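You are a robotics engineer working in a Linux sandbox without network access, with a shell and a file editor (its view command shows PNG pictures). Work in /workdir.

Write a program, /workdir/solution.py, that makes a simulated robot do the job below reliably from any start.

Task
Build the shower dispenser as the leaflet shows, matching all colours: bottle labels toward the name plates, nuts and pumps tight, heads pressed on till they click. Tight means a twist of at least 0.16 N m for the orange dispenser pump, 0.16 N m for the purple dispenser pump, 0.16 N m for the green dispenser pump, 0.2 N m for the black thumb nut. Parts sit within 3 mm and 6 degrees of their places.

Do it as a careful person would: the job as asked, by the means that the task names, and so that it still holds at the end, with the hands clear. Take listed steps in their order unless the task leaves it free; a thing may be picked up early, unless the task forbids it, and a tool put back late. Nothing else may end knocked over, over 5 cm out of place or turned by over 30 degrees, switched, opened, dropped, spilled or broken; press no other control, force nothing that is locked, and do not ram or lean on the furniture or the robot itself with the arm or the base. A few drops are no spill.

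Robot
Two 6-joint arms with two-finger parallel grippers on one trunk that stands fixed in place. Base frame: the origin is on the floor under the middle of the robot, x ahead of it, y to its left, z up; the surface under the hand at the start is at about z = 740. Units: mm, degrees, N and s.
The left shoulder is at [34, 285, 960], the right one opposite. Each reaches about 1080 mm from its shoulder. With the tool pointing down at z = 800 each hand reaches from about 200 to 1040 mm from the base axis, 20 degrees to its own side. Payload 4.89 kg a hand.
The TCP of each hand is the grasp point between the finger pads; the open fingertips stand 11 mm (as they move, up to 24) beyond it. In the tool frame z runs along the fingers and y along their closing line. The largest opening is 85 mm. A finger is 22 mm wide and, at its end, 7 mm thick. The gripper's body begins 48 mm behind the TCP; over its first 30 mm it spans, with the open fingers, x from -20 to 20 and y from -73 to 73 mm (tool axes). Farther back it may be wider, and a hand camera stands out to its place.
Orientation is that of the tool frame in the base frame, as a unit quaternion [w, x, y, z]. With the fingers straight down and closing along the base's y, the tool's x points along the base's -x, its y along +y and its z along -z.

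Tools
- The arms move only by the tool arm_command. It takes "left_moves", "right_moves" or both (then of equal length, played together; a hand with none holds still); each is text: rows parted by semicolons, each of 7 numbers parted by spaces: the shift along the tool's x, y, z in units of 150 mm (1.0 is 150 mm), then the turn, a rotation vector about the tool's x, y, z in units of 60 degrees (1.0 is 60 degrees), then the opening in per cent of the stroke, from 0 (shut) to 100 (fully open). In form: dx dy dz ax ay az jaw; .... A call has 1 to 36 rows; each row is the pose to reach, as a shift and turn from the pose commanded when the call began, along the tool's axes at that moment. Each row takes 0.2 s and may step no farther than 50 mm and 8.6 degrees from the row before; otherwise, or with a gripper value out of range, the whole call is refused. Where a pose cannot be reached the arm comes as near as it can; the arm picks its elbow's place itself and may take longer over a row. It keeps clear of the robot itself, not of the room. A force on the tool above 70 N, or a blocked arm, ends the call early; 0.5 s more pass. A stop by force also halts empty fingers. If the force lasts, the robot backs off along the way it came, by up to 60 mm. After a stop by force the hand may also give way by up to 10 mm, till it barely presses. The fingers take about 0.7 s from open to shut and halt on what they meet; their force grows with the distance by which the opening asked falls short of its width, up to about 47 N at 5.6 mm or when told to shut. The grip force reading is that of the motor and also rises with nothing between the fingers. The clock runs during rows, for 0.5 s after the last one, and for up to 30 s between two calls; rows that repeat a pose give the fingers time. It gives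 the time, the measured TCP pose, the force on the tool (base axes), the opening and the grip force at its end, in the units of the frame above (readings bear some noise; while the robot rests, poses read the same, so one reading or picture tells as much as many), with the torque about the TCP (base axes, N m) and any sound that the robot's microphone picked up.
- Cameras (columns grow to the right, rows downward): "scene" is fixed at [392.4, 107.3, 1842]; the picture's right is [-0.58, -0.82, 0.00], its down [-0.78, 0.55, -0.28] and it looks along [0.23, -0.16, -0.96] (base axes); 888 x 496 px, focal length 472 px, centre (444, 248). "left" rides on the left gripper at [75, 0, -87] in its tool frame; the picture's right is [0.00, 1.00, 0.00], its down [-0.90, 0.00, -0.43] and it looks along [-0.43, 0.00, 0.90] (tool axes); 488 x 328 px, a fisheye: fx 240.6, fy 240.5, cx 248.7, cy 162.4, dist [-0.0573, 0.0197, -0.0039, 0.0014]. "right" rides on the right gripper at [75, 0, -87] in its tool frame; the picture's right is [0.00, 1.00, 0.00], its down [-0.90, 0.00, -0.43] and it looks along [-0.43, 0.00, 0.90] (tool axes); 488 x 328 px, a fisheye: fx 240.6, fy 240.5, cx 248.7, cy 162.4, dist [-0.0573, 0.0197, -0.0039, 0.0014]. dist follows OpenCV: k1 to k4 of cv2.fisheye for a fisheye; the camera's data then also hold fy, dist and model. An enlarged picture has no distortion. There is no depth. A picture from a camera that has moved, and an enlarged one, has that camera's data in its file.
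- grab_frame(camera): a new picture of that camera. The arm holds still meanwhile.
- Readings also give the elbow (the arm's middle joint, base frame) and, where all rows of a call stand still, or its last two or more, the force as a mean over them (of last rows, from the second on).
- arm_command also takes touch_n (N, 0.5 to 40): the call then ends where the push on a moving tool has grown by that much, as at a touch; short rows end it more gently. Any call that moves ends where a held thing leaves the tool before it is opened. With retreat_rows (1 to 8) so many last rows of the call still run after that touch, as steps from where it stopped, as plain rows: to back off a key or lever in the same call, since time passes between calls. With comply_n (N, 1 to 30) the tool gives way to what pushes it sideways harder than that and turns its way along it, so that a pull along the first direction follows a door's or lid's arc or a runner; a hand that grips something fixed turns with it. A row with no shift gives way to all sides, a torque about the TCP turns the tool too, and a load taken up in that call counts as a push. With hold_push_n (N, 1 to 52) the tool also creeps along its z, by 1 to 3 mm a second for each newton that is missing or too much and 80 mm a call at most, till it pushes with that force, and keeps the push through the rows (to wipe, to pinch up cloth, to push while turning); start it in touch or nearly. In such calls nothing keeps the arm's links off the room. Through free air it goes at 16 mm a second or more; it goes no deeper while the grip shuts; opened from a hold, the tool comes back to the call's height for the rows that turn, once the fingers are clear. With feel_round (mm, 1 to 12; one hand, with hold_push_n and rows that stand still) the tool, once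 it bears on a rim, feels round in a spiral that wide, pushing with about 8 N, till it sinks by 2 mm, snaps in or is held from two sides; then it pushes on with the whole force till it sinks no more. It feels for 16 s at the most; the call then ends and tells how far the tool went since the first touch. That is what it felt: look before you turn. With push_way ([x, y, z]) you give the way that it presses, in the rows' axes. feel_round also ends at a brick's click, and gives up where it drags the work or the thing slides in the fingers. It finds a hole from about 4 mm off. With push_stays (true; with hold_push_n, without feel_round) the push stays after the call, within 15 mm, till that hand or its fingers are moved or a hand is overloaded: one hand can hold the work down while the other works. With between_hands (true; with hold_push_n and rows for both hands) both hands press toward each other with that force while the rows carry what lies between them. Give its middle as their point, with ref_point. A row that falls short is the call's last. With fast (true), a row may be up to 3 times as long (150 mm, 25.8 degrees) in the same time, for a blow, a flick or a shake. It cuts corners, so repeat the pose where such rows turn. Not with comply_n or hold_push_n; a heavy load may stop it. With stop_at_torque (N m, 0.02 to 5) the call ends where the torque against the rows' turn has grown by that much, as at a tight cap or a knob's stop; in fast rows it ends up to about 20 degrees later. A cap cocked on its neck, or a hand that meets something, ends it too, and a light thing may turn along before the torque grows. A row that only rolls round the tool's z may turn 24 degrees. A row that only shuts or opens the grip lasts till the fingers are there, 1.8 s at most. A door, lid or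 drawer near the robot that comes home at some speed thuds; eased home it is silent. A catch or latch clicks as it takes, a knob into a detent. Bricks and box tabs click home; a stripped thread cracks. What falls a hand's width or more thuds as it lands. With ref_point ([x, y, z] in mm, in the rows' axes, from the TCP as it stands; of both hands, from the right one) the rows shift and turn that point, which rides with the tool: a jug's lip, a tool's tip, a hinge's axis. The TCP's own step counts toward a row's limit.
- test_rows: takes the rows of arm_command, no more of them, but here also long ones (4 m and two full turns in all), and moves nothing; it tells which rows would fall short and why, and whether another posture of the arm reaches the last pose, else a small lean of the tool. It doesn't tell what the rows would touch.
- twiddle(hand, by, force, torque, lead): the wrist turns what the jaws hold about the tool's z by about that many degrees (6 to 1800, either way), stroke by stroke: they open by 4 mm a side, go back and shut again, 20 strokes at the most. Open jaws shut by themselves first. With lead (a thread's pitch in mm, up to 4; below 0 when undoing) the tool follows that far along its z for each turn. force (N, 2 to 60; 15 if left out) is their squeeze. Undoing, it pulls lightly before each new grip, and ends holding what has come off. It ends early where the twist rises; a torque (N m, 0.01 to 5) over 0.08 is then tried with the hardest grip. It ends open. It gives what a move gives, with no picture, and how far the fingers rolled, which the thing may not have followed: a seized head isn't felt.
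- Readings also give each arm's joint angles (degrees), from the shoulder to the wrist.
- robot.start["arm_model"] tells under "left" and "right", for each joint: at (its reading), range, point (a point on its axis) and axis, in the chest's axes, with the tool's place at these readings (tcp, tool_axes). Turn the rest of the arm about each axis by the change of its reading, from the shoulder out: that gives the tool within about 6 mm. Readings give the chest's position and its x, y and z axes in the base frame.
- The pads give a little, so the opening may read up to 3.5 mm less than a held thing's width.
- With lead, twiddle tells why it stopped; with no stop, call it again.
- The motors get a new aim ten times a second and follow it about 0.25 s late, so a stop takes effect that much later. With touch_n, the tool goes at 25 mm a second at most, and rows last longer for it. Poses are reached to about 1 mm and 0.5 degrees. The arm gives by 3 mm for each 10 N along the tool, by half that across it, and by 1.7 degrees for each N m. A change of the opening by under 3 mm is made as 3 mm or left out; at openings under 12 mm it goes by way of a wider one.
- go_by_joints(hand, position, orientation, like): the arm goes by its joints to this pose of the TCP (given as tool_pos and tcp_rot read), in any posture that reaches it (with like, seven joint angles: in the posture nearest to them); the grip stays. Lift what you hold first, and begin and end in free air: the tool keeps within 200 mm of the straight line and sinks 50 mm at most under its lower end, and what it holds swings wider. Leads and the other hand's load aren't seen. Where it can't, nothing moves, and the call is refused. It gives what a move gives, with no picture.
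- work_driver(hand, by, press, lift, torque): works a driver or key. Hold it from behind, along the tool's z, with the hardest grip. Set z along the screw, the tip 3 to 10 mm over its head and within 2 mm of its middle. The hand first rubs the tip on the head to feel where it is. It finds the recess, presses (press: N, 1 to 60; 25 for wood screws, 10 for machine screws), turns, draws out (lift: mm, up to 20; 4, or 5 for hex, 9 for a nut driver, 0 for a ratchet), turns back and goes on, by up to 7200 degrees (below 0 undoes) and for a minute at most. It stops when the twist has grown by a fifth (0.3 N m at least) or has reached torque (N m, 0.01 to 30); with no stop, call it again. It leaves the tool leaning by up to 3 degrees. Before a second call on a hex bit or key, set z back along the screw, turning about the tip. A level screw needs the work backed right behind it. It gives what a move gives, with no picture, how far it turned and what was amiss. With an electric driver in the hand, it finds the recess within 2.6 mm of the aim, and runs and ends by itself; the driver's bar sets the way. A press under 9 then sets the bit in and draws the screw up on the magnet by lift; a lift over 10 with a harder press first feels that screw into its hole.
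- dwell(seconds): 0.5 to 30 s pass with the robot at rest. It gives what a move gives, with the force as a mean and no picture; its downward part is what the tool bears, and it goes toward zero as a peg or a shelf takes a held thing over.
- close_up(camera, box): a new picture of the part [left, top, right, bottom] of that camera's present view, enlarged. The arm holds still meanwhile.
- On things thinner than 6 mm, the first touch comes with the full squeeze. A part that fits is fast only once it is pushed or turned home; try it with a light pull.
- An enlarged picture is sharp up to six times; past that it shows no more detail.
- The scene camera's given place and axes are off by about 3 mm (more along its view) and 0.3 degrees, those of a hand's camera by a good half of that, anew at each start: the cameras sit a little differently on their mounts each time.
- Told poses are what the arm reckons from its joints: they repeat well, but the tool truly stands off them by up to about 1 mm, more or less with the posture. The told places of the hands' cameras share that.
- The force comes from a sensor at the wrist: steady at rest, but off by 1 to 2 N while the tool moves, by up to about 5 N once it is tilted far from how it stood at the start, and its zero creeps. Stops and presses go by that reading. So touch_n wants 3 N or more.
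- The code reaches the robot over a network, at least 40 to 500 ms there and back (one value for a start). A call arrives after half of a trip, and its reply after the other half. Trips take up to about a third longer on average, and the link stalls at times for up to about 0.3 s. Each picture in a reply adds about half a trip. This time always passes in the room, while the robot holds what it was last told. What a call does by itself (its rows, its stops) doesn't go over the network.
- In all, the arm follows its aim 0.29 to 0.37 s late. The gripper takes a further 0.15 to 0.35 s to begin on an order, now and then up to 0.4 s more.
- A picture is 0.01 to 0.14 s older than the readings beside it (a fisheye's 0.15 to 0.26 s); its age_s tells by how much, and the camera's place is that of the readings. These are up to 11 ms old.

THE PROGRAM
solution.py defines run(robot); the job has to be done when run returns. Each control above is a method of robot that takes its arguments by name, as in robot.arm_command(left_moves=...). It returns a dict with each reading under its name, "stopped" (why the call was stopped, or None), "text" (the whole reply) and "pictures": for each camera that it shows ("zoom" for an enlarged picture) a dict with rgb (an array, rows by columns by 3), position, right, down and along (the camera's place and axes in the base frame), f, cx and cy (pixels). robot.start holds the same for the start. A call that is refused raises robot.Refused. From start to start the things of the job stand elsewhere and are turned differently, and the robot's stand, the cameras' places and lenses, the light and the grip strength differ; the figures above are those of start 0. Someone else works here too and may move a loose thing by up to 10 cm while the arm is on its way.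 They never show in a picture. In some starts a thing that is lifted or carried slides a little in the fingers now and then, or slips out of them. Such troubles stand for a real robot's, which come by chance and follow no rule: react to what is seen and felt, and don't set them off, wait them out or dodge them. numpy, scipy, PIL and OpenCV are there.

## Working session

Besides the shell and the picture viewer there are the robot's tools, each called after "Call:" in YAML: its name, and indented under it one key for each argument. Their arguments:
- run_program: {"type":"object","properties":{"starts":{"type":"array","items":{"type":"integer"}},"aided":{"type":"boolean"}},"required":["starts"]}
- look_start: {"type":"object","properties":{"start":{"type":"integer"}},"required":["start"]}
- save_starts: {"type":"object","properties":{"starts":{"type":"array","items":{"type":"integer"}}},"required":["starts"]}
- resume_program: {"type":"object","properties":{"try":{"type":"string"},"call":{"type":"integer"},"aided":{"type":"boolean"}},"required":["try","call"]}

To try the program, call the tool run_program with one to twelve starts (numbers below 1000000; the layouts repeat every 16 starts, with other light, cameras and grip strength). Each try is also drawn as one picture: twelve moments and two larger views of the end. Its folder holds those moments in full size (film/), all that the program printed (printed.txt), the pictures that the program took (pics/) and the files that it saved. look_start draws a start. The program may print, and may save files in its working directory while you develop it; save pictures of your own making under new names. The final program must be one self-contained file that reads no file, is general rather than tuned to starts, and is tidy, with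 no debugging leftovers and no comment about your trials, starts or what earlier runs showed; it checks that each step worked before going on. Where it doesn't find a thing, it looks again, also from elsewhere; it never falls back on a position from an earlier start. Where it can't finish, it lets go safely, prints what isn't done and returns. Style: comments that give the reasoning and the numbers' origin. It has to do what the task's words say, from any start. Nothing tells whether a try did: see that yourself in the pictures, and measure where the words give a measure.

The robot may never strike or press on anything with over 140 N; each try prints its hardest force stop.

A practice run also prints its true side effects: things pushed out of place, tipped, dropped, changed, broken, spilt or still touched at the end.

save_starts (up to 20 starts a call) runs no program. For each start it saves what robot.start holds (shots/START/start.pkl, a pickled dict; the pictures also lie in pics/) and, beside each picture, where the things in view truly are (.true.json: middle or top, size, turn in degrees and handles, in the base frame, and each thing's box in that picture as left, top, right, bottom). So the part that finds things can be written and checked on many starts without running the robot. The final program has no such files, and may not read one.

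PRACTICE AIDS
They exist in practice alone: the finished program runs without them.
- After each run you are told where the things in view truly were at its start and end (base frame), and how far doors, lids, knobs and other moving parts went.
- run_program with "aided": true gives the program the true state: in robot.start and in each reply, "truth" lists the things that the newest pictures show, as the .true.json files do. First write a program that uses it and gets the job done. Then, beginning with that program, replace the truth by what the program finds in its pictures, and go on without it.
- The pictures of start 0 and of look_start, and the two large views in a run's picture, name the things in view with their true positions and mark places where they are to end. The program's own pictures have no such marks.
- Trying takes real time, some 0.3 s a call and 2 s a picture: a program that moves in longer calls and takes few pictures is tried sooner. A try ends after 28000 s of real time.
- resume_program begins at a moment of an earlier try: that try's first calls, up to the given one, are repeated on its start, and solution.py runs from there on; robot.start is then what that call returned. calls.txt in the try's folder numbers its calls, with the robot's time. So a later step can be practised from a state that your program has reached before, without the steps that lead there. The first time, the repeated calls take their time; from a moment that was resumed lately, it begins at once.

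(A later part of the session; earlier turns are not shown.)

Call:
run_program:
  starts: [32,33,34,35,37,38,40,41,42,44,45,46]
  aided: true

```text
start 32: the program ran to its end; ended at 2683 s after 1048 calls; force stops 0; side effects: none; picture: runs/012_start32/film.png
truly, at the start (base frame, mm): orange dispenser bottle middle [531.0, 77.0, 809.0], turned 67.0 degrees; purple dispenser bottle middle [601.0, 291.0, 809.0], turned 132.0 degrees; green dispenser bottle middle [471.0, 197.0, 809.0], turned -111.0 degrees; dispenser spacer tube middle [635.0, 220.0, 796.0], turned -90.0 degrees; dispenser spacer tube middle [635.0, 140.0, 796.0], turned -90.0 degrees; dispenser lock bar middle [540.0, -90.0, 765.0], turned -90.0 degrees; orange dispenser pump middle [745.0, -370.0, 809.0], turned -90.0 degrees; orange pump head middle [744.0, -524.0, 749.0], turned -120.0 degrees; purple dispenser pump middle [745.0, -436.0, 809.0], turned -90.0 degrees; green dispenser pump middle [745.0, -304.0, 809.0], turned -90.0 degrees; green pump head middle [610.0, -344.0, 758.0], turned -95.0 degrees; black thumb nut middle [463.0, 23.0, 752.0], turned 31.0 degrees; black thumb nut middle [544.0, -446.0, 756.0], turned 134.0 degrees; dispenser parts board middle [635.0, -90.0, 782.0], turned -90.0 degrees; dispenser bracket middle [680.0, -90.0, 809.0], turned -90.0 degrees
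truly, at the end (base frame, mm): orange dispenser bottle middle [680.0, -31.0, 814.0], turned -88.0 degrees; purple dispenser bottle middle [680.0, -90.0, 814.0], turned -90.0 degrees; green dispenser bottle middle [680.0, -147.0, 814.0], turned -88.0 degrees; dispenser spacer tube middle [680.0, 14.0, 801.0], turned -142.0 degrees; dispenser spacer tube middle [680.0, -193.0, 801.0], turned -61.0 degrees; dispenser lock bar middle [681.0, -89.0, 853.0], turned -90.0 degrees; orange dispenser pump middle [680.0, -31.0, 846.0], turned 2.0 degrees; orange pump head middle [673.0, -31.0, 897.0], turned -90.0 degrees; purple dispenser pump middle [680.0, -90.0, 846.0], turned -40.0 degrees; purple pump head middle [673.0, -89.0, 897.0], turned -90.0 degrees; green dispenser pump middle [680.0, -147.0, 846.0], turned -44.0 degrees; green pump head middle [707.0, -237.0, 758.0], turned -160.0 degrees; black thumb nut middle [680.0, 15.0, 864.0], turned -10.0 degrees; black thumb nut middle [680.0, -193.0, 864.0], turned -163.0 degrees
purple bottle: the left arm did not arrive: stopped in row 20 (left hand): the held thing left the tool; the commanded pose is now the measured one
left spacer: dropped on purpose; left the tool
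lock bar: dropped on purpose; left the tool
left nut: dropped on purpose; left the tool
right nut: dropped on purpose; left the tool
purple pump: dropped on purpose; left the tool
green pump: dropped on purpose; left the tool
orange head: it stands -0.3 mm high and is turned by -12 degrees
green head: dropped on purpose; left the tool
green head: there is no room to take it
green head: there is no room to take it
green head: there is no room to take it
green head: there is no room to take it
green head: there is no room to take it
green head: there is no room to take it
green head: there is no room to take it
green head: there is no room to take it
Not done: green head
clock 2683.1 calls 1048

start 33: the program ran to its end; ended at 832 s after 379 calls; force stops 0; side effects: none; picture: runs/012_start33/film.png
truly, at the start (base frame, mm): orange dispenser bottle middle [599.0, 127.0, 809.0], turned 138.0 degrees; purple dispenser bottle middle [506.0, 232.0, 809.0], turned -9.0 degrees; green dispenser bottle middle [553.0, 303.0, 809.0], turned -14.0 degrees; dispenser spacer tube middle [635.0, 270.0, 796.0], turned -90.0 degrees; dispenser spacer tube middle [635.0, 190.0, 796.0], turned -90.0 degrees; dispenser lock bar middle [540.0, -40.0, 765.0], turned -90.0 degrees; orange dispenser pump middle [745.0, -320.0, 809.0], turned -90.0 degrees; orange pump head middle [694.0, -377.0, 758.0], turned 25.0 degrees; purple dispenser pump middle [745.0, -386.0, 809.0], turned -90.0 degrees; purple pump head middle [478.0, -313.0, 758.0], turned -79.0 degrees; green dispenser pump middle [745.0, -254.0, 809.0], turned -90.0 degrees; green pump head middle [744.0, -462.0, 749.0], turned 26.0 degrees; black thumb nut middle [689.0, 310.0, 756.0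], turned -21.0 degrees; black thumb nut middle [575.0, -355.0, 756.0], turned 167.0 degrees; dispenser bracket middle [680.0, -40.0, 809.0], turned -90.0 degrees; dispenser parts board middle [635.0, -40.0, 782.0], turned -90.0 degrees
truly, at the end (base frame, mm): orange dispenser bottle middle [680.0, 18.0, 814.0], turned -90.0 degrees; purple dispenser bottle middle [680.0, -40.0, 814.0], turned -91.0 degrees; green dispenser bottle middle [681.0, -99.0, 814.0], turned -90.0 degrees; dispenser spacer tube middle [680.0, 64.0, 801.0], turned -143.0 degrees; dispenser spacer tube middle [680.0, -144.0, 801.0], turned -116.0 degrees; dispenser lock bar middle [669.0, -41.0, 866.0], turned -90.0 degrees; orange dispenser pump middle [745.0, -320.0, 809.0], turned -90.0 degrees; orange pump head middle [694.0, -377.0, 758.0], turned 25.0 degrees; purple dispenser pump middle [745.0, -386.0, 809.0], turned -90.0 degrees; purple pump head middle [478.0, -313.0, 758.0], turned -79.0 degrees; green dispenser pump middle [745.0, -254.0, 809.0], turned -90.0 degrees; green pump head middle [744.0, -462.0, 749.0], turned 26.0 degrees; black thumb nut middle [689.0, 310.0, 756.0], turned -21.0 degrees; black thumb nut middle [575.0, -355.0, 756.0], turned 167.0 degrees
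right spacer: dropped on purpose; left the tool
left spacer: dropped on purpose; left the tool
lock bar: dropped on purpose; left the tool
lock bar: there is no room to take it
lock bar: there is no room to take it
lock bar: there is no room to take it
lock bar: there is no room to take it
lock bar: there is no room to take it
lock bar: there is no room to take it
Not done: lock bar, left nut, right nut, orange pump, purple pump, green pump, orange head, purple head, green head
clock 832.4 calls 379

start 34: the program ran to its end; ended at 1182 s after 505 calls; force stops 0; side effects: none; picture: runs/012_start34/film.png
truly, at the start (base frame, mm): orange dispenser bottle middle [732.0, 143.0, 809.0], turned 47.0 degrees; purple dispenser bottle middle [484.0, 259.0, 809.0], turned 28.0 degrees; green dispenser bottle middle [554.0, 335.0, 809.0], turned -43.0 degrees; dispenser spacer tube middle [585.0, 270.0, 796.0], turned -90.0 degrees; dispenser spacer tube middle [585.0, 190.0, 796.0], turned -90.0 degrees; dispenser lock bar middle [490.0, -40.0, 765.0], turned -90.0 degrees; orange dispenser pump middle [695.0, -320.0, 809.0], turned -90.0 degrees; orange pump head middle [694.0, -431.0, 758.0], turned 77.0 degrees; purple dispenser pump middle [695.0, -386.0, 809.0], turned -90.0 degrees; purple pump head middle [441.0, -372.0, 758.0], turned 172.0 degrees; green dispenser pump middle [695.0, -254.0, 809.0], turned -90.0 degrees; green pump head middle [542.0, -293.0, 758.0], turned 71.0 degrees; black thumb nut middle [618.0, 310.0, 756.0], turned -7.0 degrees; black thumb nut middle [535.0, -386.0, 756.0], turned 111.0 degrees; dispenser bracket middle [630.0, -40.0, 809.0], turned -90.0 degrees; dispenser leaflet middle [907.0, -84.0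, 873.0], turned -86.0 degrees
truly, at the end (base frame, mm): orange dispenser bottle middle [631.0, 19.0, 814.0], turned -90.0 degrees; purple dispenser bottle middle [630.0, -39.0, 814.0], turned -90.0 degrees; green dispenser bottle middle [630.0, -97.0, 814.0], turned -90.0 degrees; dispenser spacer tube middle [631.0, 65.0, 801.0], turned -152.0 degrees; dispenser spacer tube middle [631.0, -143.0, 801.0], turned -98.0 degrees; dispenser lock bar middle [579.0, -42.0, 759.0], turned -90.0 degrees; orange dispenser pump middle [695.0, -320.0, 809.0], turned -90.0 degrees; orange pump head middle [694.0, -430.0, 758.0], turned 77.0 degrees; purple dispenser pump middle [695.0, -386.0, 809.0], turned -90.0 degrees; purple pump head middle [441.0, -372.0, 758.0], turned 172.0 degrees; green dispenser pump middle [695.0, -254.0, 809.0], turned -90.0 degrees; green pump head middle [542.0, -293.0, 758.0], turned 71.0 degrees; black thumb nut middle [618.0, 310.0, 756.0], turned -7.0 degrees; black thumb nut middle [535.0, -386.0, 756.0], turned 111.0 degrees
purple bottle: dropped on purpose; left the tool
green bottle: it sits askew
right spacer: dropped on purpose; left the tool
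left spacer: dropped on purpose; left the tool
lock bar: dropped on purpose; left the tool
lock bar: there is no room to take it
lock bar: there is no room to take it
lock bar: there is no room to take it
lock bar: there is no room to take it
lock bar: there is no room to take it
lock bar: there is no room to take it
Not done: lock bar, left nut, right nut, orange pump, purple pump, green pump, orange head, purple head, green head
clock 1181.6 calls 505

start 35: the program ran to its end; ended at 2535 s after 814 calls; force stops 0; side effects: none; picture: runs/012_start35/film.png
truly, at the start (base frame, mm): orange dispenser bottle middle [688.0, 261.0, 809.0], turned -11.0 degrees; purple dispenser bottle middle [722.0, 520.0, 762.0], turned 125.0 degrees; green dispenser bottle middle [784.0, 381.0, 809.0], turned 43.0 degrees; dispenser spacer tube middle [635.0, 370.0, 796.0], turned -90.0 degrees; dispenser spacer tube middle [635.0, 290.0, 796.0], turned -90.0 degrees; dispenser lock bar middle [540.0, 60.0, 765.0], turned -90.0 degrees; orange dispenser pump middle [745.0, -220.0, 809.0], turned -90.0 degrees; orange pump head middle [586.0, -279.0, 758.0], turned 139.0 degrees; purple dispenser pump middle [745.0, -286.0, 809.0], turned -90.0 degrees; purple pump head middle [474.0, 27.0, 758.0], turned 27.0 degrees; green dispenser pump middle [745.0, -154.0, 809.0], turned -90.0 degrees; green pump head middle [657.0, -371.0, 749.0], turned -136.0 degrees; black thumb nut middle [508.0, 394.0, 756.0], turned 82.0 degrees; black thumb nut middle [647.0, -186.0, 756.0], turned -1.0 degrees; dispenser parts board middle [635.0, 60.0, 782.0], turned -90.0 degrees; dispenser bracket middle [680.0, 60.0, 809.0], turned -90.0 degrees
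truly, at the end (base frame, mm): orange dispenser bottle middle [680.0, 119.0, 814.0], turned -92.0 degrees; purple dispenser bottle middle [681.0, 60.0, 814.0], turned -90.0 degrees; green dispenser bottle middle [681.0, 3.0, 814.0], turned -89.0 degrees; dispenser spacer tube middle [680.0, 164.0, 801.0], turned -141.0 degrees; dispenser spacer tube middle [681.0, -44.0, 801.0], turned -63.0 degrees; dispenser lock bar middle [680.0, 60.0, 853.0], turned -90.0 degrees; orange dispenser pump middle [680.0, 119.0, 846.0], turned -54.0 degrees; orange pump head middle [673.0, 119.0, 897.0], turned -90.0 degrees; purple dispenser pump middle [681.0, 60.0, 846.0], turned -93.0 degrees; purple pump head middle [674.0, 60.0, 897.0], turned -90.0 degrees; green dispenser pump middle [681.0, 3.0, 846.0], turned -125.0 degrees; green pump head middle [673.0, 3.0, 897.0], turned -91.0 degrees; black thumb nut middle [680.0, 165.0, 864.0], turned 68.0 degrees; black thumb nut middle [680.0, -43.0, 864.0], turned -36.0 degrees
purple bottle: dropped on purpose; left the tool
right spacer: dropped on purpose; left the tool
left spacer: dropped on purpose; left the tool
left nut: dropped on purpose; left the tool
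purple pump: dropped on purpose; left the tool
orange head: it stands -0.5 mm high and is turned by 13 degrees
green head: dropped on purpose; left the tool
The dispenser is built.
clock 2535.3 calls 814

start 37: the program ran to its end; ended at 3400 s after 1127 calls; force stops 0; side effects: none; picture: runs/012_start37/film.png
truly, at the start (base frame, mm): orange dispenser bottle middle [629.0, 196.0, 809.0], turned -172.0 degrees; purple dispenser bottle middle [655.0, 339.0, 809.0], turned 52.0 degrees; green dispenser bottle middle [791.0, 281.0, 809.0], turned 116.0 degrees; dispenser spacer tube middle [735.0, 320.0, 796.0], turned -90.0 degrees; dispenser spacer tube middle [735.0, 240.0, 796.0], turned -90.0 degrees; dispenser lock bar middle [640.0, 10.0, 765.0], turned -90.0 degrees; orange dispenser pump middle [845.0, -270.0, 809.0], turned -90.0 degrees; orange pump head middle [704.0, -330.0, 758.0], turned -90.0 degrees; purple dispenser pump middle [845.0, -336.0, 809.0], turned -90.0 degrees; purple pump head middle [566.0, -41.0, 749.0], turned 60.0 degrees; green dispenser pump middle [845.0, -204.0, 809.0], turned -90.0 degrees; green pump head middle [631.0, -236.0, 758.0], turned 140.0 degrees; black thumb nut middle [555.0, 282.0, 752.0], turned -83.0 degrees; black thumb nut middle [653.0, -319.0, 756.0], turned -81.0 degrees; dispenser parts board middle [735.0, 10.0, 782.0], turned -90.0 degrees; dispenser bracket middle [780.0, 10.0, 809.0], turned -90.0 degrees
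truly, at the end (base frame, mm): orange dispenser bottle middle [780.0, 68.0, 814.0], turned -88.0 degrees; purple dispenser bottle middle [780.0, 10.0, 814.0], turned -88.0 degrees; green dispenser bottle middle [780.0, -48.0, 814.0], turned -89.0 degrees; dispenser spacer tube middle [779.0, -94.0, 801.0], turned -173.0 degrees; dispenser spacer tube middle [779.0, 113.0, 801.0], turned 136.0 degrees; dispenser lock bar middle [780.0, 10.0, 853.0], turned -90.0 degrees; orange dispenser pump middle [780.0, 68.0, 846.0], turned -75.0 degrees; orange pump head middle [708.0, -331.0, 758.0], turned -93.0 degrees; purple dispenser pump middle [780.0, 10.0, 846.0], turned -46.0 degrees; purple pump head middle [566.0, -41.0, 749.0], turned 60.0 degrees; green dispenser pump middle [780.0, -48.0, 852.0], turned -64.0 degrees; green pump head middle [631.0, -236.0, 758.0], turned 140.0 degrees; black thumb nut middle [780.0, 114.0, 864.0], turned 142.0 degrees; black thumb nut middle [780.0, -94.0, 864.0], turned -36.0 degrees
purple bottle: dropped on purpose; left the tool
right spacer: dropped on purpose; left the tool
left spacer: dropped on purpose; left the tool
right spacer: it does not go in
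right nut: dropped on purpose; left the tool
green pump: dropped on purpose; left the tool
green pump: it is not to be found
green pump: it is not to be found
green pump: it is not to be found
green pump: it is not to be found
green pump: it is not to be found
Traceback (most recent call last):
  File "solution.py", line 439, in call
    self.read(getattr(self.robot, control)(**arguments))
              ~~~~~~~~~~~~~~~~~~~~~~~~~~~~^^^^^^^^^^^^^
  File "solution.py", line 2075, in f
    if Spy.clock>LIMIT and not hasattr(Spy,'over'): Spy.over=1; raise TimeoutError
                                                                ^^^^^^^^^^^^^^^^^^
TimeoutError

clock 3400.1 calls 1127

start 38: the program ran to its end; ended at 3395 s after 1100 calls; force stops 0; side effects: none; picture: runs/012_start38/film.png
truly, at the start (base frame, mm): orange dispenser bottle middle [778.0, 121.0, 809.0], turned -90.0 degrees; purple dispenser bottle middle [695.0, 425.0, 762.0], turned 27.0 degrees; green dispenser bottle middle [471.0, 14.0, 809.0], turned 139.0 degrees; dispenser spacer tube middle [635.0, 270.0, 796.0], turned -90.0 degrees; dispenser spacer tube middle [635.0, 190.0, 796.0], turned -90.0 degrees; dispenser lock bar middle [540.0, -40.0, 765.0], turned -90.0 degrees; orange dispenser pump middle [745.0, -320.0, 809.0], turned -90.0 degrees; orange pump head middle [679.0, -364.0, 758.0], turned -135.0 degrees; purple dispenser pump middle [745.0, -386.0, 809.0], turned -90.0 degrees; purple pump head middle [487.0, -381.0, 758.0], turned 127.0 degrees; green dispenser pump middle [745.0, -254.0, 809.0], turned -90.0 degrees; green pump head middle [626.0, -472.0, 749.0], turned 162.0 degrees; black thumb nut middle [767.0, 269.0, 756.0], turned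 -28.0 degrees; black thumb nut middle [687.0, -285.0, 756.0], turned -174.0 degrees; dispenser parts board middle [635.0, -40.0, 782.0], turned -90.0 degrees; dispenser bracket middle [680.0, -40.0, 809.0], turned -90.0 degrees
truly, at the end (base frame, mm): orange dispenser bottle middle [682.0, 19.0, 814.0], turned -89.0 degrees; purple dispenser bottle middle [682.0, -39.0, 814.0], turned -90.0 degrees; green dispenser bottle middle [682.0, -97.0, 814.0], turned -90.0 degrees; dispenser spacer tube middle [681.0, 64.0, 801.0], turned -110.0 degrees; dispenser spacer tube middle [681.0, -144.0, 801.0], turned -144.0 degrees; dispenser lock bar middle [681.0, -39.0, 853.0], turned -90.0 degrees; orange dispenser pump middle [682.0, 19.0, 846.0], turned -45.0 degrees; orange pump head middle [674.0, 19.0, 897.0], turned -90.0 degrees; purple dispenser pump middle [682.0, -39.0, 846.0], turned -82.0 degrees; purple pump head middle [575.0, -100.0, 758.0], turned -59.0 degrees; green dispenser pump middle [682.0, -97.0, 846.0], turned -55.0 degrees; green pump head middle [675.0, -97.0, 896.0], turned -90.0 degrees; black thumb nut middle [681.0, 64.0, 864.0], turned -39.0 degrees; black thumb nut middle [681.0, -144.0, 864.0], turned -114.0 degrees
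left spacer: dropped on purpose; left the tool
lock bar: dropped on purpose; left the tool
left nut: dropped on purpose; left the tool
right nut: dropped on purpose; left the tool
left nut: it is no longer there
orange head: dropped on purpose; left the tool
purple head: it is not in its place
purple head: it is not in its place
purple head: it is not in its place
purple head: it is not in its place
purple head: it is not in its place
Not done: purple head
clock 3395.0 calls 1100

start 40: the program ran to its end; ended at 691 s after 308 calls; force stops 0; side effects: none; picture: runs/012_start40/film.png
truly, at the start (base frame, mm): orange dispenser bottle middle [695.0, 305.0, 809.0], turned -90.0 degrees; purple dispenser bottle middle [643.0, 428.0, 809.0], turned -150.0 degrees; green dispenser bottle middle [445.0, 322.0, 809.0], turned 158.0 degrees; dispenser spacer tube middle [585.0, 420.0, 796.0], turned -90.0 degrees; dispenser spacer tube middle [585.0, 340.0, 796.0], turned -90.0 degrees; dispenser lock bar middle [490.0, 110.0, 765.0], turned -90.0 degrees; orange dispenser pump middle [695.0, -170.0, 809.0], turned -90.0 degrees; orange pump head middle [632.0, -185.0, 758.0], turned -25.0 degrees; purple dispenser pump middle [695.0, -236.0, 809.0], turned -90.0 degrees; purple pump head middle [747.0, -134.0, 758.0], turned 90.0 degrees; green dispenser pump middle [695.0, -104.0, 809.0], turned -90.0 degrees; green pump head middle [470.0, -267.0, 758.0], turned -8.0 degrees; black thumb nut middle [631.0, 349.0, 756.0], turned -46.0 degrees; black thumb nut middle [548.0, -296.0, 752.0], turned 175.0 degrees; dispenser bracket middle [630.0, 110.0, 809.0], turned -90.0 degrees; dispenser parts board middle [585.0, 110.0, 782.0],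 turned -90.0 degrees
truly, at the end (base frame, mm): orange dispenser bottle middle [629.0, 168.0, 814.0], turned -91.0 degrees; purple dispenser bottle middle [629.0, 110.0, 814.0], turned -90.0 degrees; green dispenser bottle middle [629.0, 52.0, 814.0], turned -90.0 degrees; dispenser spacer tube middle [585.0, 420.0, 796.0], turned -90.0 degrees; dispenser spacer tube middle [608.0, 207.0, 773.0], turned -108.0 degrees; dispenser lock bar middle [490.0, 110.0, 765.0], turned -90.0 degrees; orange dispenser pump middle [695.0, -170.0, 809.0], turned -90.0 degrees; orange pump head middle [632.0, -185.0, 758.0], turned -25.0 degrees; purple dispenser pump middle [695.0, -236.0, 809.0], turned -90.0 degrees; purple pump head middle [747.0, -134.0, 758.0], turned 90.0 degrees; green dispenser pump middle [695.0, -104.0, 809.0], turned -90.0 degrees; green pump head middle [470.0, -267.0, 758.0], turned -8.0 degrees; black thumb nut middle [631.0, 349.0, 756.0], turned -46.0 degrees; black thumb nut middle [548.0, -296.0, 752.0], turned 175.0 degrees
right spacer: dropped on purpose; left the tool
left spacer: there is no room to take it
right spacer: there is no room to take it
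left spacer: there is no room to take it
right spacer: there is no room to take it
left spacer: there is no room to take it
right spacer: there is no room to take it
left spacer: there is no room to take it
right spacer: there is no room to take it
left spacer: the fingers did not get round it
Not done: right spacer, left spacer, lock bar, left nut, right nut, orange pump, purple pump, green pump, orange head, purple head, green head
clock 690.4 calls 308

start 41: the program ran to its end; ended at 2492 s after 900 calls; force stops 0; side effects: none; picture: runs/012_start41/film.png
truly, at the start (base frame, mm): orange dispenser bottle middle [532.0, 141.0, 809.0], turned 9.0 degrees; purple dispenser bottle middle [817.0, 312.0, 762.0], turned 42.0 degrees; green dispenser bottle middle [502.0, 241.0, 809.0], turned 99.0 degrees; dispenser spacer tube middle [585.0, 270.0, 796.0], turned -90.0 degrees; dispenser spacer tube middle [585.0, 190.0, 796.0], turned -90.0 degrees; dispenser lock bar middle [490.0, -40.0, 765.0], turned -90.0 degrees; orange dispenser pump middle [695.0, -320.0, 809.0], turned -90.0 degrees; orange pump head middle [588.0, -422.0, 758.0], turned -111.0 degrees; purple dispenser pump middle [695.0, -386.0, 809.0], turned -90.0 degrees; purple pump head middle [404.0, -137.0, 749.0], turned -111.0 degrees; green dispenser pump middle [695.0, -254.0, 809.0], turned -90.0 degrees; green pump head middle [489.0, -296.0, 758.0], turned 37.0 degrees; black thumb nut middle [434.0, 164.0, 756.0], turned 9.0 degrees; black thumb nut middle [482.0, -349.0, 756.0], turned -117.0 degrees; dispenser parts board middle [585.0, -40.0, 782.0], turned -90.0 degrees; dispenser bracket middle [630.0, -40.0, 809.0], turned -90.0 degrees
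truly, at the end (base frame, mm): orange dispenser bottle middle [630.0, 18.0, 814.0], turned -88.0 degrees; purple dispenser bottle middle [631.0, -40.0, 814.0], turned -90.0 degrees; green dispenser bottle middle [630.0, -98.0, 814.0], turned -88.0 degrees; dispenser spacer tube middle [631.0, 64.0, 801.0], turned -141.0 degrees; dispenser spacer tube middle [630.0, -144.0, 801.0], turned -144.0 degrees; dispenser lock bar middle [630.0, -41.0, 853.0], turned -90.0 degrees; orange dispenser pump middle [630.0, 18.0, 846.0], turned -62.0 degrees; orange pump head middle [573.0, -66.0, 758.0], turned -36.0 degrees; purple dispenser pump middle [631.0, -40.0, 846.0], turned -66.0 degrees; purple pump head middle [624.0, -40.0, 897.0], turned -90.0 degrees; green dispenser pump middle [630.0, -98.0, 846.0], turned -55.0 degrees; green pump head middle [623.0, -98.0, 897.0], turned -90.0 degrees; black thumb nut middle [631.0, 64.0, 864.0], turned 148.0 degrees; black thumb nut middle [630.0, -144.0, 864.0], turned -145.0 degrees
purple bottle: the left arm did not arrive: stopped in row 19 (left hand): the held thing left the tool; the commanded pose is now the measured one
green bottle: dropped on purpose; left the tool
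right spacer: dropped on purpose; left the tool
left spacer: dropped on purpose; left the tool
left nut: dropped on purpose; left the tool
orange pump: dropped on purpose; left the tool
orange head: dropped on purpose; left the tool
purple head: dropped on purpose; left the tool
green head: it stands 0.0 mm high and is turned by -12 degrees
orange head: there is no room to take it
orange head: there is no room to take it
orange head: there is no room to take it
orange head: there is no room to take it
orange head: there is no room to take it
orange head: there is no room to take it
orange head: there is no room to take it
Not done: orange head
clock 2491.5 calls 900

start 42: the program ran to its end; ended at 2602 s after 933 calls; force stops 0; side effects: ds pump purple on the floor; picture: runs/012_start42/film.png
truly, at the start (base frame, mm): orange dispenser bottle middle [794.0, 122.0, 809.0], turned 66.0 degrees; purple dispenser bottle middle [618.0, 304.0, 809.0], turned 164.0 degrees; green dispenser bottle middle [894.0, 333.0, 809.0], turned 114.0 degrees; dispenser spacer tube middle [735.0, 270.0, 796.0], turned -90.0 degrees; dispenser spacer tube middle [735.0, 190.0, 796.0], turned -90.0 degrees; dispenser lock bar middle [640.0, -40.0, 765.0], turned -90.0 degrees; orange dispenser pump middle [845.0, -320.0, 809.0], turned -90.0 degrees; orange pump head middle [700.0, -407.0, 758.0], turned 9.0 degrees; purple dispenser pump middle [845.0, -386.0, 809.0], turned -90.0 degrees; purple pump head middle [578.0, -178.0, 758.0], turned -106.0 degrees; green dispenser pump middle [845.0, -254.0, 809.0], turned -90.0 degrees; green pump head middle [806.0, -445.0, 749.0], turned -59.0 degrees; black thumb nut middle [813.0, 230.0, 756.0],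 turned 115.0 degrees; black thumb nut middle [648.0, -440.0, 749.0], turned 99.0 degrees; dispenser parts board middle [735.0, -40.0, 782.0], turned -90.0 degrees; dispenser bracket middle [780.0, -40.0, 809.0], turned -90.0 degrees
truly, at the end (base frame, mm): orange dispenser bottle middle [779.0, 18.0, 814.0], turned -90.0 degrees; purple dispenser bottle middle [780.0, -40.0, 814.0], turned -90.0 degrees; green dispenser bottle middle [780.0, -98.0, 814.0], turned -88.0 degrees; dispenser spacer tube middle [779.0, 64.0, 801.0], turned -140.0 degrees; dispenser spacer tube middle [781.0, -143.0, 801.0], turned -129.0 degrees; dispenser lock bar middle [780.0, -40.0, 853.0], turned -89.0 degrees; orange dispenser pump middle [820.0, -130.0, 782.0], turned -115.0 degrees; orange pump head middle [700.0, -407.0, 758.0], turned 9.0 degrees; purple dispenser pump middle [485.0, -324.0, 17.0], turned 173.0 degrees; purple pump head middle [578.0, -178.0, 758.0], turned -106.0 degrees; green dispenser pump middle [780.0, -98.0, 846.0], turned -47.0 degrees; green pump head middle [806.0, -445.0, 749.0], turned -59.0 degrees; black thumb nut middle [780.0, 64.0, 864.0], turned 95.0 degrees; black thumb nut middle [780.0, -144.0, 864.0], turned 108.0 degrees
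green bottle: dropped on purpose; left the tool
right spacer: dropped on purpose; left the tool
left spacer: the left arm did not arrive: stopped in row 13 (left hand): the held thing left the tool; the commanded pose is now the measured one
lock bar: dropped on purpose; left the tool
lock bar: the right arm did not arrive: stopped in row 6 (right hand): the held thing left the tool; the commanded pose is now the measured one
orange pump: dropped on purpose; left the tool
purple pump: dropped on purpose; left the tool
orange pump: there is no room to take it
purple pump: it is not to be found
orange pump: there is no room to take it
purple pump: it is not to be found
orange pump: there is no room to take it
purple pump: it is not to be found
orange pump: there is no room to take it
purple pump: it is not to be found
orange pump: there is no room to take it
purple pump: it is not to be found
Not done: orange pump, purple pump, orange head, purple head, green head
clock 2602.2 calls 933

start 44: the program ran to its end; ended at 781 s after 355 calls; force stops 0; side effects: none; picture: runs/012_start44/film.png
truly, at the start (base frame, mm): orange dispenser bottle middle [705.0, 68.0, 809.0], turned -19.0 degrees; purple dispenser bottle middle [750.0, 336.0, 809.0], turned 66.0 degrees; green dispenser bottle middle [839.0, 320.0, 809.0], turned -59.0 degrees; dispenser spacer tube middle [735.0, 270.0, 796.0], turned -90.0 degrees; dispenser spacer tube middle [735.0, 190.0, 796.0], turned -90.0 degrees; dispenser lock bar middle [640.0, -40.0, 765.0], turned -90.0 degrees; orange dispenser pump middle [845.0, -320.0, 809.0], turned -90.0 degrees; orange pump head middle [774.0, -470.0, 749.0], turned -172.0 degrees; purple dispenser pump middle [845.0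, -386.0, 809.0], turned -90.0 degrees; purple pump head middle [583.0, -379.0, 758.0], turned -81.0 degrees; green dispenser pump middle [845.0, -254.0, 809.0], turned -90.0 degrees; green pump head middle [757.0, -357.0, 758.0], turned 101.0 degrees; black thumb nut middle [618.0, 184.0, 756.0], turned -50.0 degrees; black thumb nut middle [800.0, -410.0, 756.0], turned -174.0 degrees; dispenser parts board middle [735.0, -40.0, 782.0], turned -90.0 degrees; dispenser bracket middle [780.0, -40.0, 809.0], turned -90.0 degrees
truly, at the end (base frame, mm): orange dispenser bottle middle [780.0, 18.0, 814.0], turned -90.0 degrees; purple dispenser bottle middle [780.0, -40.0, 814.0], turned -90.0 degrees; green dispenser bottle middle [780.0, -98.0, 814.0], turned -90.0 degrees; dispenser spacer tube middle [780.0, -145.0, 801.0], turned -140.0 degrees; dispenser spacer tube middle [625.0, 289.0, 756.0], turned 90.0 degrees; dispenser lock bar middle [640.0, -40.0, 765.0], turned -89.0 degrees; orange dispenser pump middle [845.0, -320.0, 809.0], turned -90.0 degrees; orange pump head middle [774.0, -470.0, 749.0], turned -172.0 degrees; purple dispenser pump middle [845.0, -386.0, 809.0], turned -90.0 degrees; purple pump head middle [583.0, -379.0, 758.0], turned -81.0 degrees; green dispenser pump middle [845.0, -254.0, 809.0], turned -90.0 degrees; green pump head middle [757.0, -357.0, 758.0], turned 101.0 degrees; black thumb nut middle [618.0, 184.0, 756.0], turned -50.0 degrees; black thumb nut middle [800.0, -410.0, 756.0], turned -174.0 degrees
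orange bottle: dropped on purpose; left the tool
right spacer: dropped on purpose; left the tool
left spacer: there is no room to take it
right spacer: there is no room to take it
left spacer: there is no room to take it
right spacer: there is no room to take it
left spacer: there is no room to take it
right spacer: dropped on purpose; left the tool
left spacer: there is no room to take it
Not done: left spacer, lock bar, left nut, right nut, orange pump, purple pump, green pump, orange head, purple head, green head
clock 780.6 calls 355

start 45: the program ran to its end; ended at 802 s after 323 calls; force stops 0; side effects: none; picture: runs/012_start45/film.png
truly, at the start (base frame, mm): orange dispenser bottle middle [880.0, 132.0, 809.0], turned 35.0 degrees; purple dispenser bottle middle [841.0, 323.0, 809.0], turned 11.0 degrees; green dispenser bottle middle [605.0, 237.0, 809.0], turned 76.0 degrees; dispenser spacer tube middle [735.0, 270.0, 796.0], turned -90.0 degrees; dispenser spacer tube middle [735.0, 190.0, 796.0], turned -90.0 degrees; dispenser lock bar middle [640.0, -40.0, 765.0], turned -90.0 degrees; orange dispenser pump middle [845.0, -320.0, 809.0], turned -90.0 degrees; orange pump head middle [845.0, -480.0, 749.0], turned -47.0 degrees; purple dispenser pump middle [845.0, -386.0, 809.0], turned -90.0 degrees; purple pump head middle [582.0, -156.0, 758.0], turned 134.0 degrees; green dispenser pump middle [845.0, -254.0, 809.0], turned -90.0 degrees; green pump head middle [779.0, -440.0, 749.0], turned 3.0 degrees; black thumb nut middle [666.0, 294.0, 756.0], turned -25.0 degrees; black thumb nut middle [636.0, -370.0, 756.0], turned -48.0 degrees; dispenser parts board middle [735.0, -40.0, 782.0], turned -90.0 degrees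; dispenser bracket middle [780.0, -40.0, 809.0], turned -90.0 degrees
truly, at the end (base frame, mm): orange dispenser bottle middle [781.0, 19.0, 814.0], turned -90.0 degrees; purple dispenser bottle middle [780.0, -40.0, 814.0], turned -90.0 degrees; green dispenser bottle middle [781.0, -97.0, 814.0], turned -90.0 degrees; dispenser spacer tube middle [668.0, 243.0, 756.0], turned -86.0 degrees; dispenser spacer tube middle [781.0, -144.0, 801.0], turned -158.0 degrees; dispenser lock bar middle [640.0, -40.0, 765.0], turned -90.0 degrees; orange dispenser pump middle [845.0, -320.0, 809.0], turned -90.0 degrees; orange pump head middle [845.0, -480.0, 749.0], turned -47.0 degrees; purple dispenser pump middle [845.0, -386.0, 809.0], turned -90.0 degrees; purple pump head middle [582.0, -156.0, 758.0], turned 134.0 degrees; green dispenser pump middle [845.0, -254.0, 809.0], turned -90.0 degrees; green pump head middle [779.0, -440.0, 749.0], turned 3.0 degrees; black thumb nut middle [666.0, 294.0, 756.0], turned -25.0 degrees; black thumb nut middle [636.0, -370.0, 756.0], turned -48.0 degrees
left spacer: dropped on purpose; left the tool
left spacer: there is no room to take it
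left spacer: there is no room to take it
left spacer: there is no room to take it
left spacer: there is no room to take it
left spacer: there is no room to take it
left spacer: there is no room to take it
left spacer: there is no room to take it
left spacer: there is no room to take it
Not done: left spacer, lock bar, left nut, right nut, orange pump, purple pump, green pump, orange head, purple head, green head
clock 802.2 calls 323

start 46: the program ran to its end; ended at 1928 s after 692 calls; force stops 0; side effects: none; picture: runs/012_start46/film.png
truly, at the start (base frame, mm): orange dispenser bottle middle [726.0, 143.0, 809.0], turned -80.0 degrees; purple dispenser bottle middle [634.0, 317.0, 809.0], turned 169.0 degrees; green dispenser bottle middle [825.0, 279.0, 762.0], turned 117.0 degrees; dispenser spacer tube middle [585.0, 270.0, 796.0], turned -90.0 degrees; dispenser spacer tube middle [585.0, 190.0, 796.0], turned -90.0 degrees; dispenser lock bar middle [490.0, -40.0, 765.0], turned -90.0 degrees; orange dispenser pump middle [695.0, -320.0, 809.0], turned -90.0 degrees; orange pump head middle [615.0, -327.0, 758.0], turned 93.0 degrees; purple dispenser pump middle [695.0, -386.0, 809.0], turned -90.0 degrees; purple pump head middle [428.0, -265.0, 758.0], turned 160.0 degrees; green dispenser pump middle [695.0, -254.0, 809.0], turned -90.0 degrees; green pump head middle [563.0, -479.0, 749.0], turned -57.0 degrees; black thumb nut middle [627.0, 179.0, 756.0], turned -10.0 degrees; black thumb nut middle [489.0, -273.0, 756.0], turned 117.0 degrees; dispenser parts board middle [585.0, -40.0, 782.0], turned -90.0 degrees; dispenser bracket middle [630.0, -40.0, 809.0], turned -90.0 degrees
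truly, at the end (base frame, mm): orange dispenser bottle middle [630.0, 18.0, 814.0], turned -88.0 degrees; purple dispenser bottle middle [630.0, -40.0, 814.0], turned -88.0 degrees; green dispenser bottle middle [629.0, -98.0, 814.0], turned -90.0 degrees; dispenser spacer tube middle [630.0, 64.0, 801.0], turned 132.0 degrees; dispenser spacer tube middle [630.0, -144.0, 801.0], turned -156.0 degrees; dispenser lock bar middle [629.0, -40.0, 853.0], turned -90.0 degrees; orange dispenser pump middle [630.0, 18.0, 846.0], turned -46.0 degrees; orange pump head middle [615.0, -327.0, 758.0], turned 93.0 degrees; purple dispenser pump middle [630.0, -40.0, 846.0], turned -82.0 degrees; purple pump head middle [428.0, -265.0, 758.0], turned 160.0 degrees; green dispenser pump middle [656.0, -194.0, 766.0], turned 158.0 degrees; green pump head middle [563.0, -479.0, 749.0], turned -57.0 degrees; black thumb nut middle [630.0, 64.0, 864.0], turned 130.0 degrees; black thumb nut middle [630.0, -144.0, 864.0], turned 73.0 degrees
left spacer: dropped on purpose; left the tool
left spacer: there is no room to take it
lock bar: dropped on purpose; left the tool
left nut: dropped on purpose; left the tool
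right nut: dropped on purpose; left the tool
green pump: dropped on purpose; left the tool
green pump: there is no room to take it
green pump: there is no room to take it
green pump: there is no room to take it
green pump: there is no room to take it
green pump: there is no room to take it
green pump: there is no room to take it
green pump: there is no room to take it
green pump: there is no room to take it
green pump: there is no room to take it
green pump: there is no room to take it
Not done: green pump, orange head, purple head, green head
clock 1927.7 calls 692
```

```bash
cd /workdir/runs; grep -h "WALL" 012_*/dev.txt | cut -c12-110 | sort -k2,2 -k4,4n; grep -H -A0 "FEEL\|TORQUE" 012_*/dev.txt | cut -c10-12,20-150; grep -h -B1 "FEEL" 012_start32/dev.txt | grep arm_ | cut -c1-260 | head -4
```

```text
 WALL left lean 0 (-145.5 651.9 411.5) True stopped in row 5 (left hand): the arm was blocked (fore
 WALL left lean 0 (-255.0 657.7 412.2) True None
 WALL left lean 0 (-258.6 656.0 472.8) False None
 WALL left lean 0 (-33.3 659.9 472.2) True None
 WALL left lean 25 (-149.2 659.7 410.3) True None
 WALL left lean 25 (-244.0 660.1 469.0) True None
 WALL left lean 25 (-253.5 659.2 413.1) True None
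 WALL left lean 25 (-33.3 660.2 463.7) True None
 WALL left lean 25 (-35.3 661.2 403.0) True None
 WALL left lean 25 (-44.6 660.1 406.3) True None
 WALL left lean 45 (-43.5 658.2 446.0) True None
 WALL left lean 45 (-47.4 657.4 452.3) True None
 WALL right lean 0 (-135.6 -655.9 472.4) True None
 WALL right lean 0 (-143.8 -655.5 472.0) True None
 WALL right lean 0 (-262.2 -644.1 412.5) False None
 WALL right lean 0 (-55.5 -654.3 411.1) True None
 WALL right lean 25 (-148.9 -654.1 470.3) True None
 WALL right lean 25 (-149.4 -653.8 470.1) True None
 WALL right lean 25 (-156.5 -653.2 416.7) True None
 WALL right lean 25 (-51.4 -653.9 412.4) True None
 WALL right lean 45 (-144.7 -644.6 447.5) True stopped in row 5 (right hand): the arm was blocked (
 WALL right lean 45 (-243.3 -655.0 443.3) True None
 WALL right lean 45 (-245.2 -653.4 448.1) True None
 WALL right lean 45 (-252.3 -646.2 459.0) False None
32/: 828   2163 FEEL (0.0 0.0) touch 7.4 end 5.4 rest (-0.9 1.2) 17s 

32/: 835   2188 FEEL (0.9 0.4) touch 8.6 end 6.3 rest (-1.0 1.2) 17s 

32/: 840   2211 FEEL (-1.6 1.2) touch 9.4 end 6.3 rest (0.5 1.5) 17s 

32/: 846   2235 FEEL (-0.2 -1.5) touch 7.3 end 6.3 rest (2.9 -1.2) 17s 

32/: 905   2373 FEEL (0.0 0.0) touch 8.0 end 6.9 rest (-2.4 -3.8) 12s 

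32/: 911   2392 FEEL (-0.3 0.9) touch 8.2 end 6.6 rest (-1.8 -3.8) 12s 

32/: 917   2417 FEEL (-1.3 -1.5) touch 8.1 end 6.3 rest (-2.4 -0.5) 17s 

32/: 924   2442 FEEL (1.5 -0.3) touch 8.3 end 6.4 rest (0.3 -2.2) 17s 

32/:1008   2603   TORQUE [ 0.09  0.07 -0.04] -19.584292485834958 None

35/: 609   1970 FEEL (0.0 0.0) touch 6.7 end 6.5 rest (-3.5 -3.3) 18s 

35/: 616   1998 FEEL (1.0 -0.3) touch 6.6 end 5.8 rest (-0.5 -0.6) 18s 

35/: 623   2026 FEEL (-0.5 1.9) touch 8.9 end 6.0 rest (-0.9 -0.1) 18s 

35/: 630   2053 FEEL (-1.1 -1.0) touch 8.7 end 5.8 rest (1.5 -2.0) 18s 

35/: 672   2172 FEEL (0.0 0.0) touch 6.7 end 5.9 rest (-0.3 1.3) 18s 

35/: 679   2200 FEEL (-0.7 -0.7) touch 7.0 end 5.8 rest (-2.3 -1.5) 18s 

35/: 686   2227 FEEL (2.0 -0.4) touch 8.3 end 5.7 rest (2.1 -1.3) 18s 

35/: 693   2254 FEEL (-0.5 1.4) touch 9.0 end 6.1 rest (1.7 -3.5) 18s 

35/: 755   2394   TORQUE [0.18 0.01 0.1 ] -19.92303319679494 None

38/: 668   2196 FEEL (0.0 0.0) touch 6.9 end 5.8 rest (-2.4 -0.4) 18s 

38/: 675   2224 FEEL (-0.1 1.0) touch 7.6 end 5.6 rest (-0.7 1.8) 18s 

38/: 682   2253 FEEL (-1.6 -1.2) touch 8.0 end 6.0 rest (-3.2 0.0) 18s 

38/: 689   2281 FEEL (1.4 -0.6) touch 8.2 end 5.8 rest (1.9 1.4) 18s 

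38/: 734   2411 FEEL (0.0 0.0) touch 7.3 end 6.0 rest (-1.6 0.8) 18s 

38/: 741   2440 FEEL (-0.5 -0.9) touch 8.3 end 5.8 rest (-1.4 -0.6) 18s 

38/: 746   2463 FEEL (2.0 -0.0) touch 8.4 end 6.3 rest (1.4 2.4) 16s 

38/: 752   2490 FEEL (-0.7 1.3) touch 8.4 end 5.9 rest (2.0 0.3) 18s 

41/: 744   2092 FEEL (0.0 0.0) touch 7.9 end 4.4 rest (-3.0 -0.4) 17s 

41/: 749   2115 FEEL (0.1 1.0) touch 7.7 end 4.0 rest (-2.0 0.4) 17s 

41/: 756   2142 FEEL (-1.8 -0.9) touch 7.1 end 4.4 rest (-1.5 1.4) 17s 

41/: 763   2166 FEEL (1.3 -0.8) touch 9.0 end 4.5 rest (-0.3 -2.4) 16s 

41/: 823   2303 FEEL (0.0 0.0) touch 6.2 end 5.7 rest (-3.4 -2.9) 8s 

41/: 829   2327 FEEL (-0.3 -1.0) touch 7.4 end 4.1 rest (-0.5 0.8) 17s 

41/: 836   2354 FEEL (1.9 0.5) touch 9.1 end 4.1 rest (0.4 1.0) 17s 

41/: 843   2380 FEEL (-1.1 1.1) touch 8.9 end 4.0 rest (1.6 -0.6) 17s 

41/: 869   2429   TORQUE [ 0.06 -0.13 -0.04] 20.035868948664767 None
 828   2163    . arm_ r [680.2, -29.4, 919.1] F [-0.3, -1.9, 8.0] w 20.8 the right tool went since the first touch: [-0.9, 1.0, -1.7]|hardest press of base, trunk or arm so far: 46 N
 835   2188    . arm_ r [679.5, -29.2, 919.1] F [1.3, -1.8, 8.3] w 20.8 the right tool went since the first touch: [-2.1, 0.5, -2.1]|hardest press of base, trunk or arm so far: 46 N
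 840   2211    . arm_ r [680.4, -28.3, 919.1] F [-0.1, -1.9, 2.2] w 20.8 the right tool went since the first touch: [1.7, 0.2, -3.0]|hardest press of base, trunk or arm so far: 46 N
 846   2235    . arm_ r [682.7, -31.4, 919.1] F [-1.4, 0.4, 10.0] w 20.8 the right tool went since the first touch: [2.9, 0.2, -0.6]|hardest press of base, trunk or arm so far: 46 N
```

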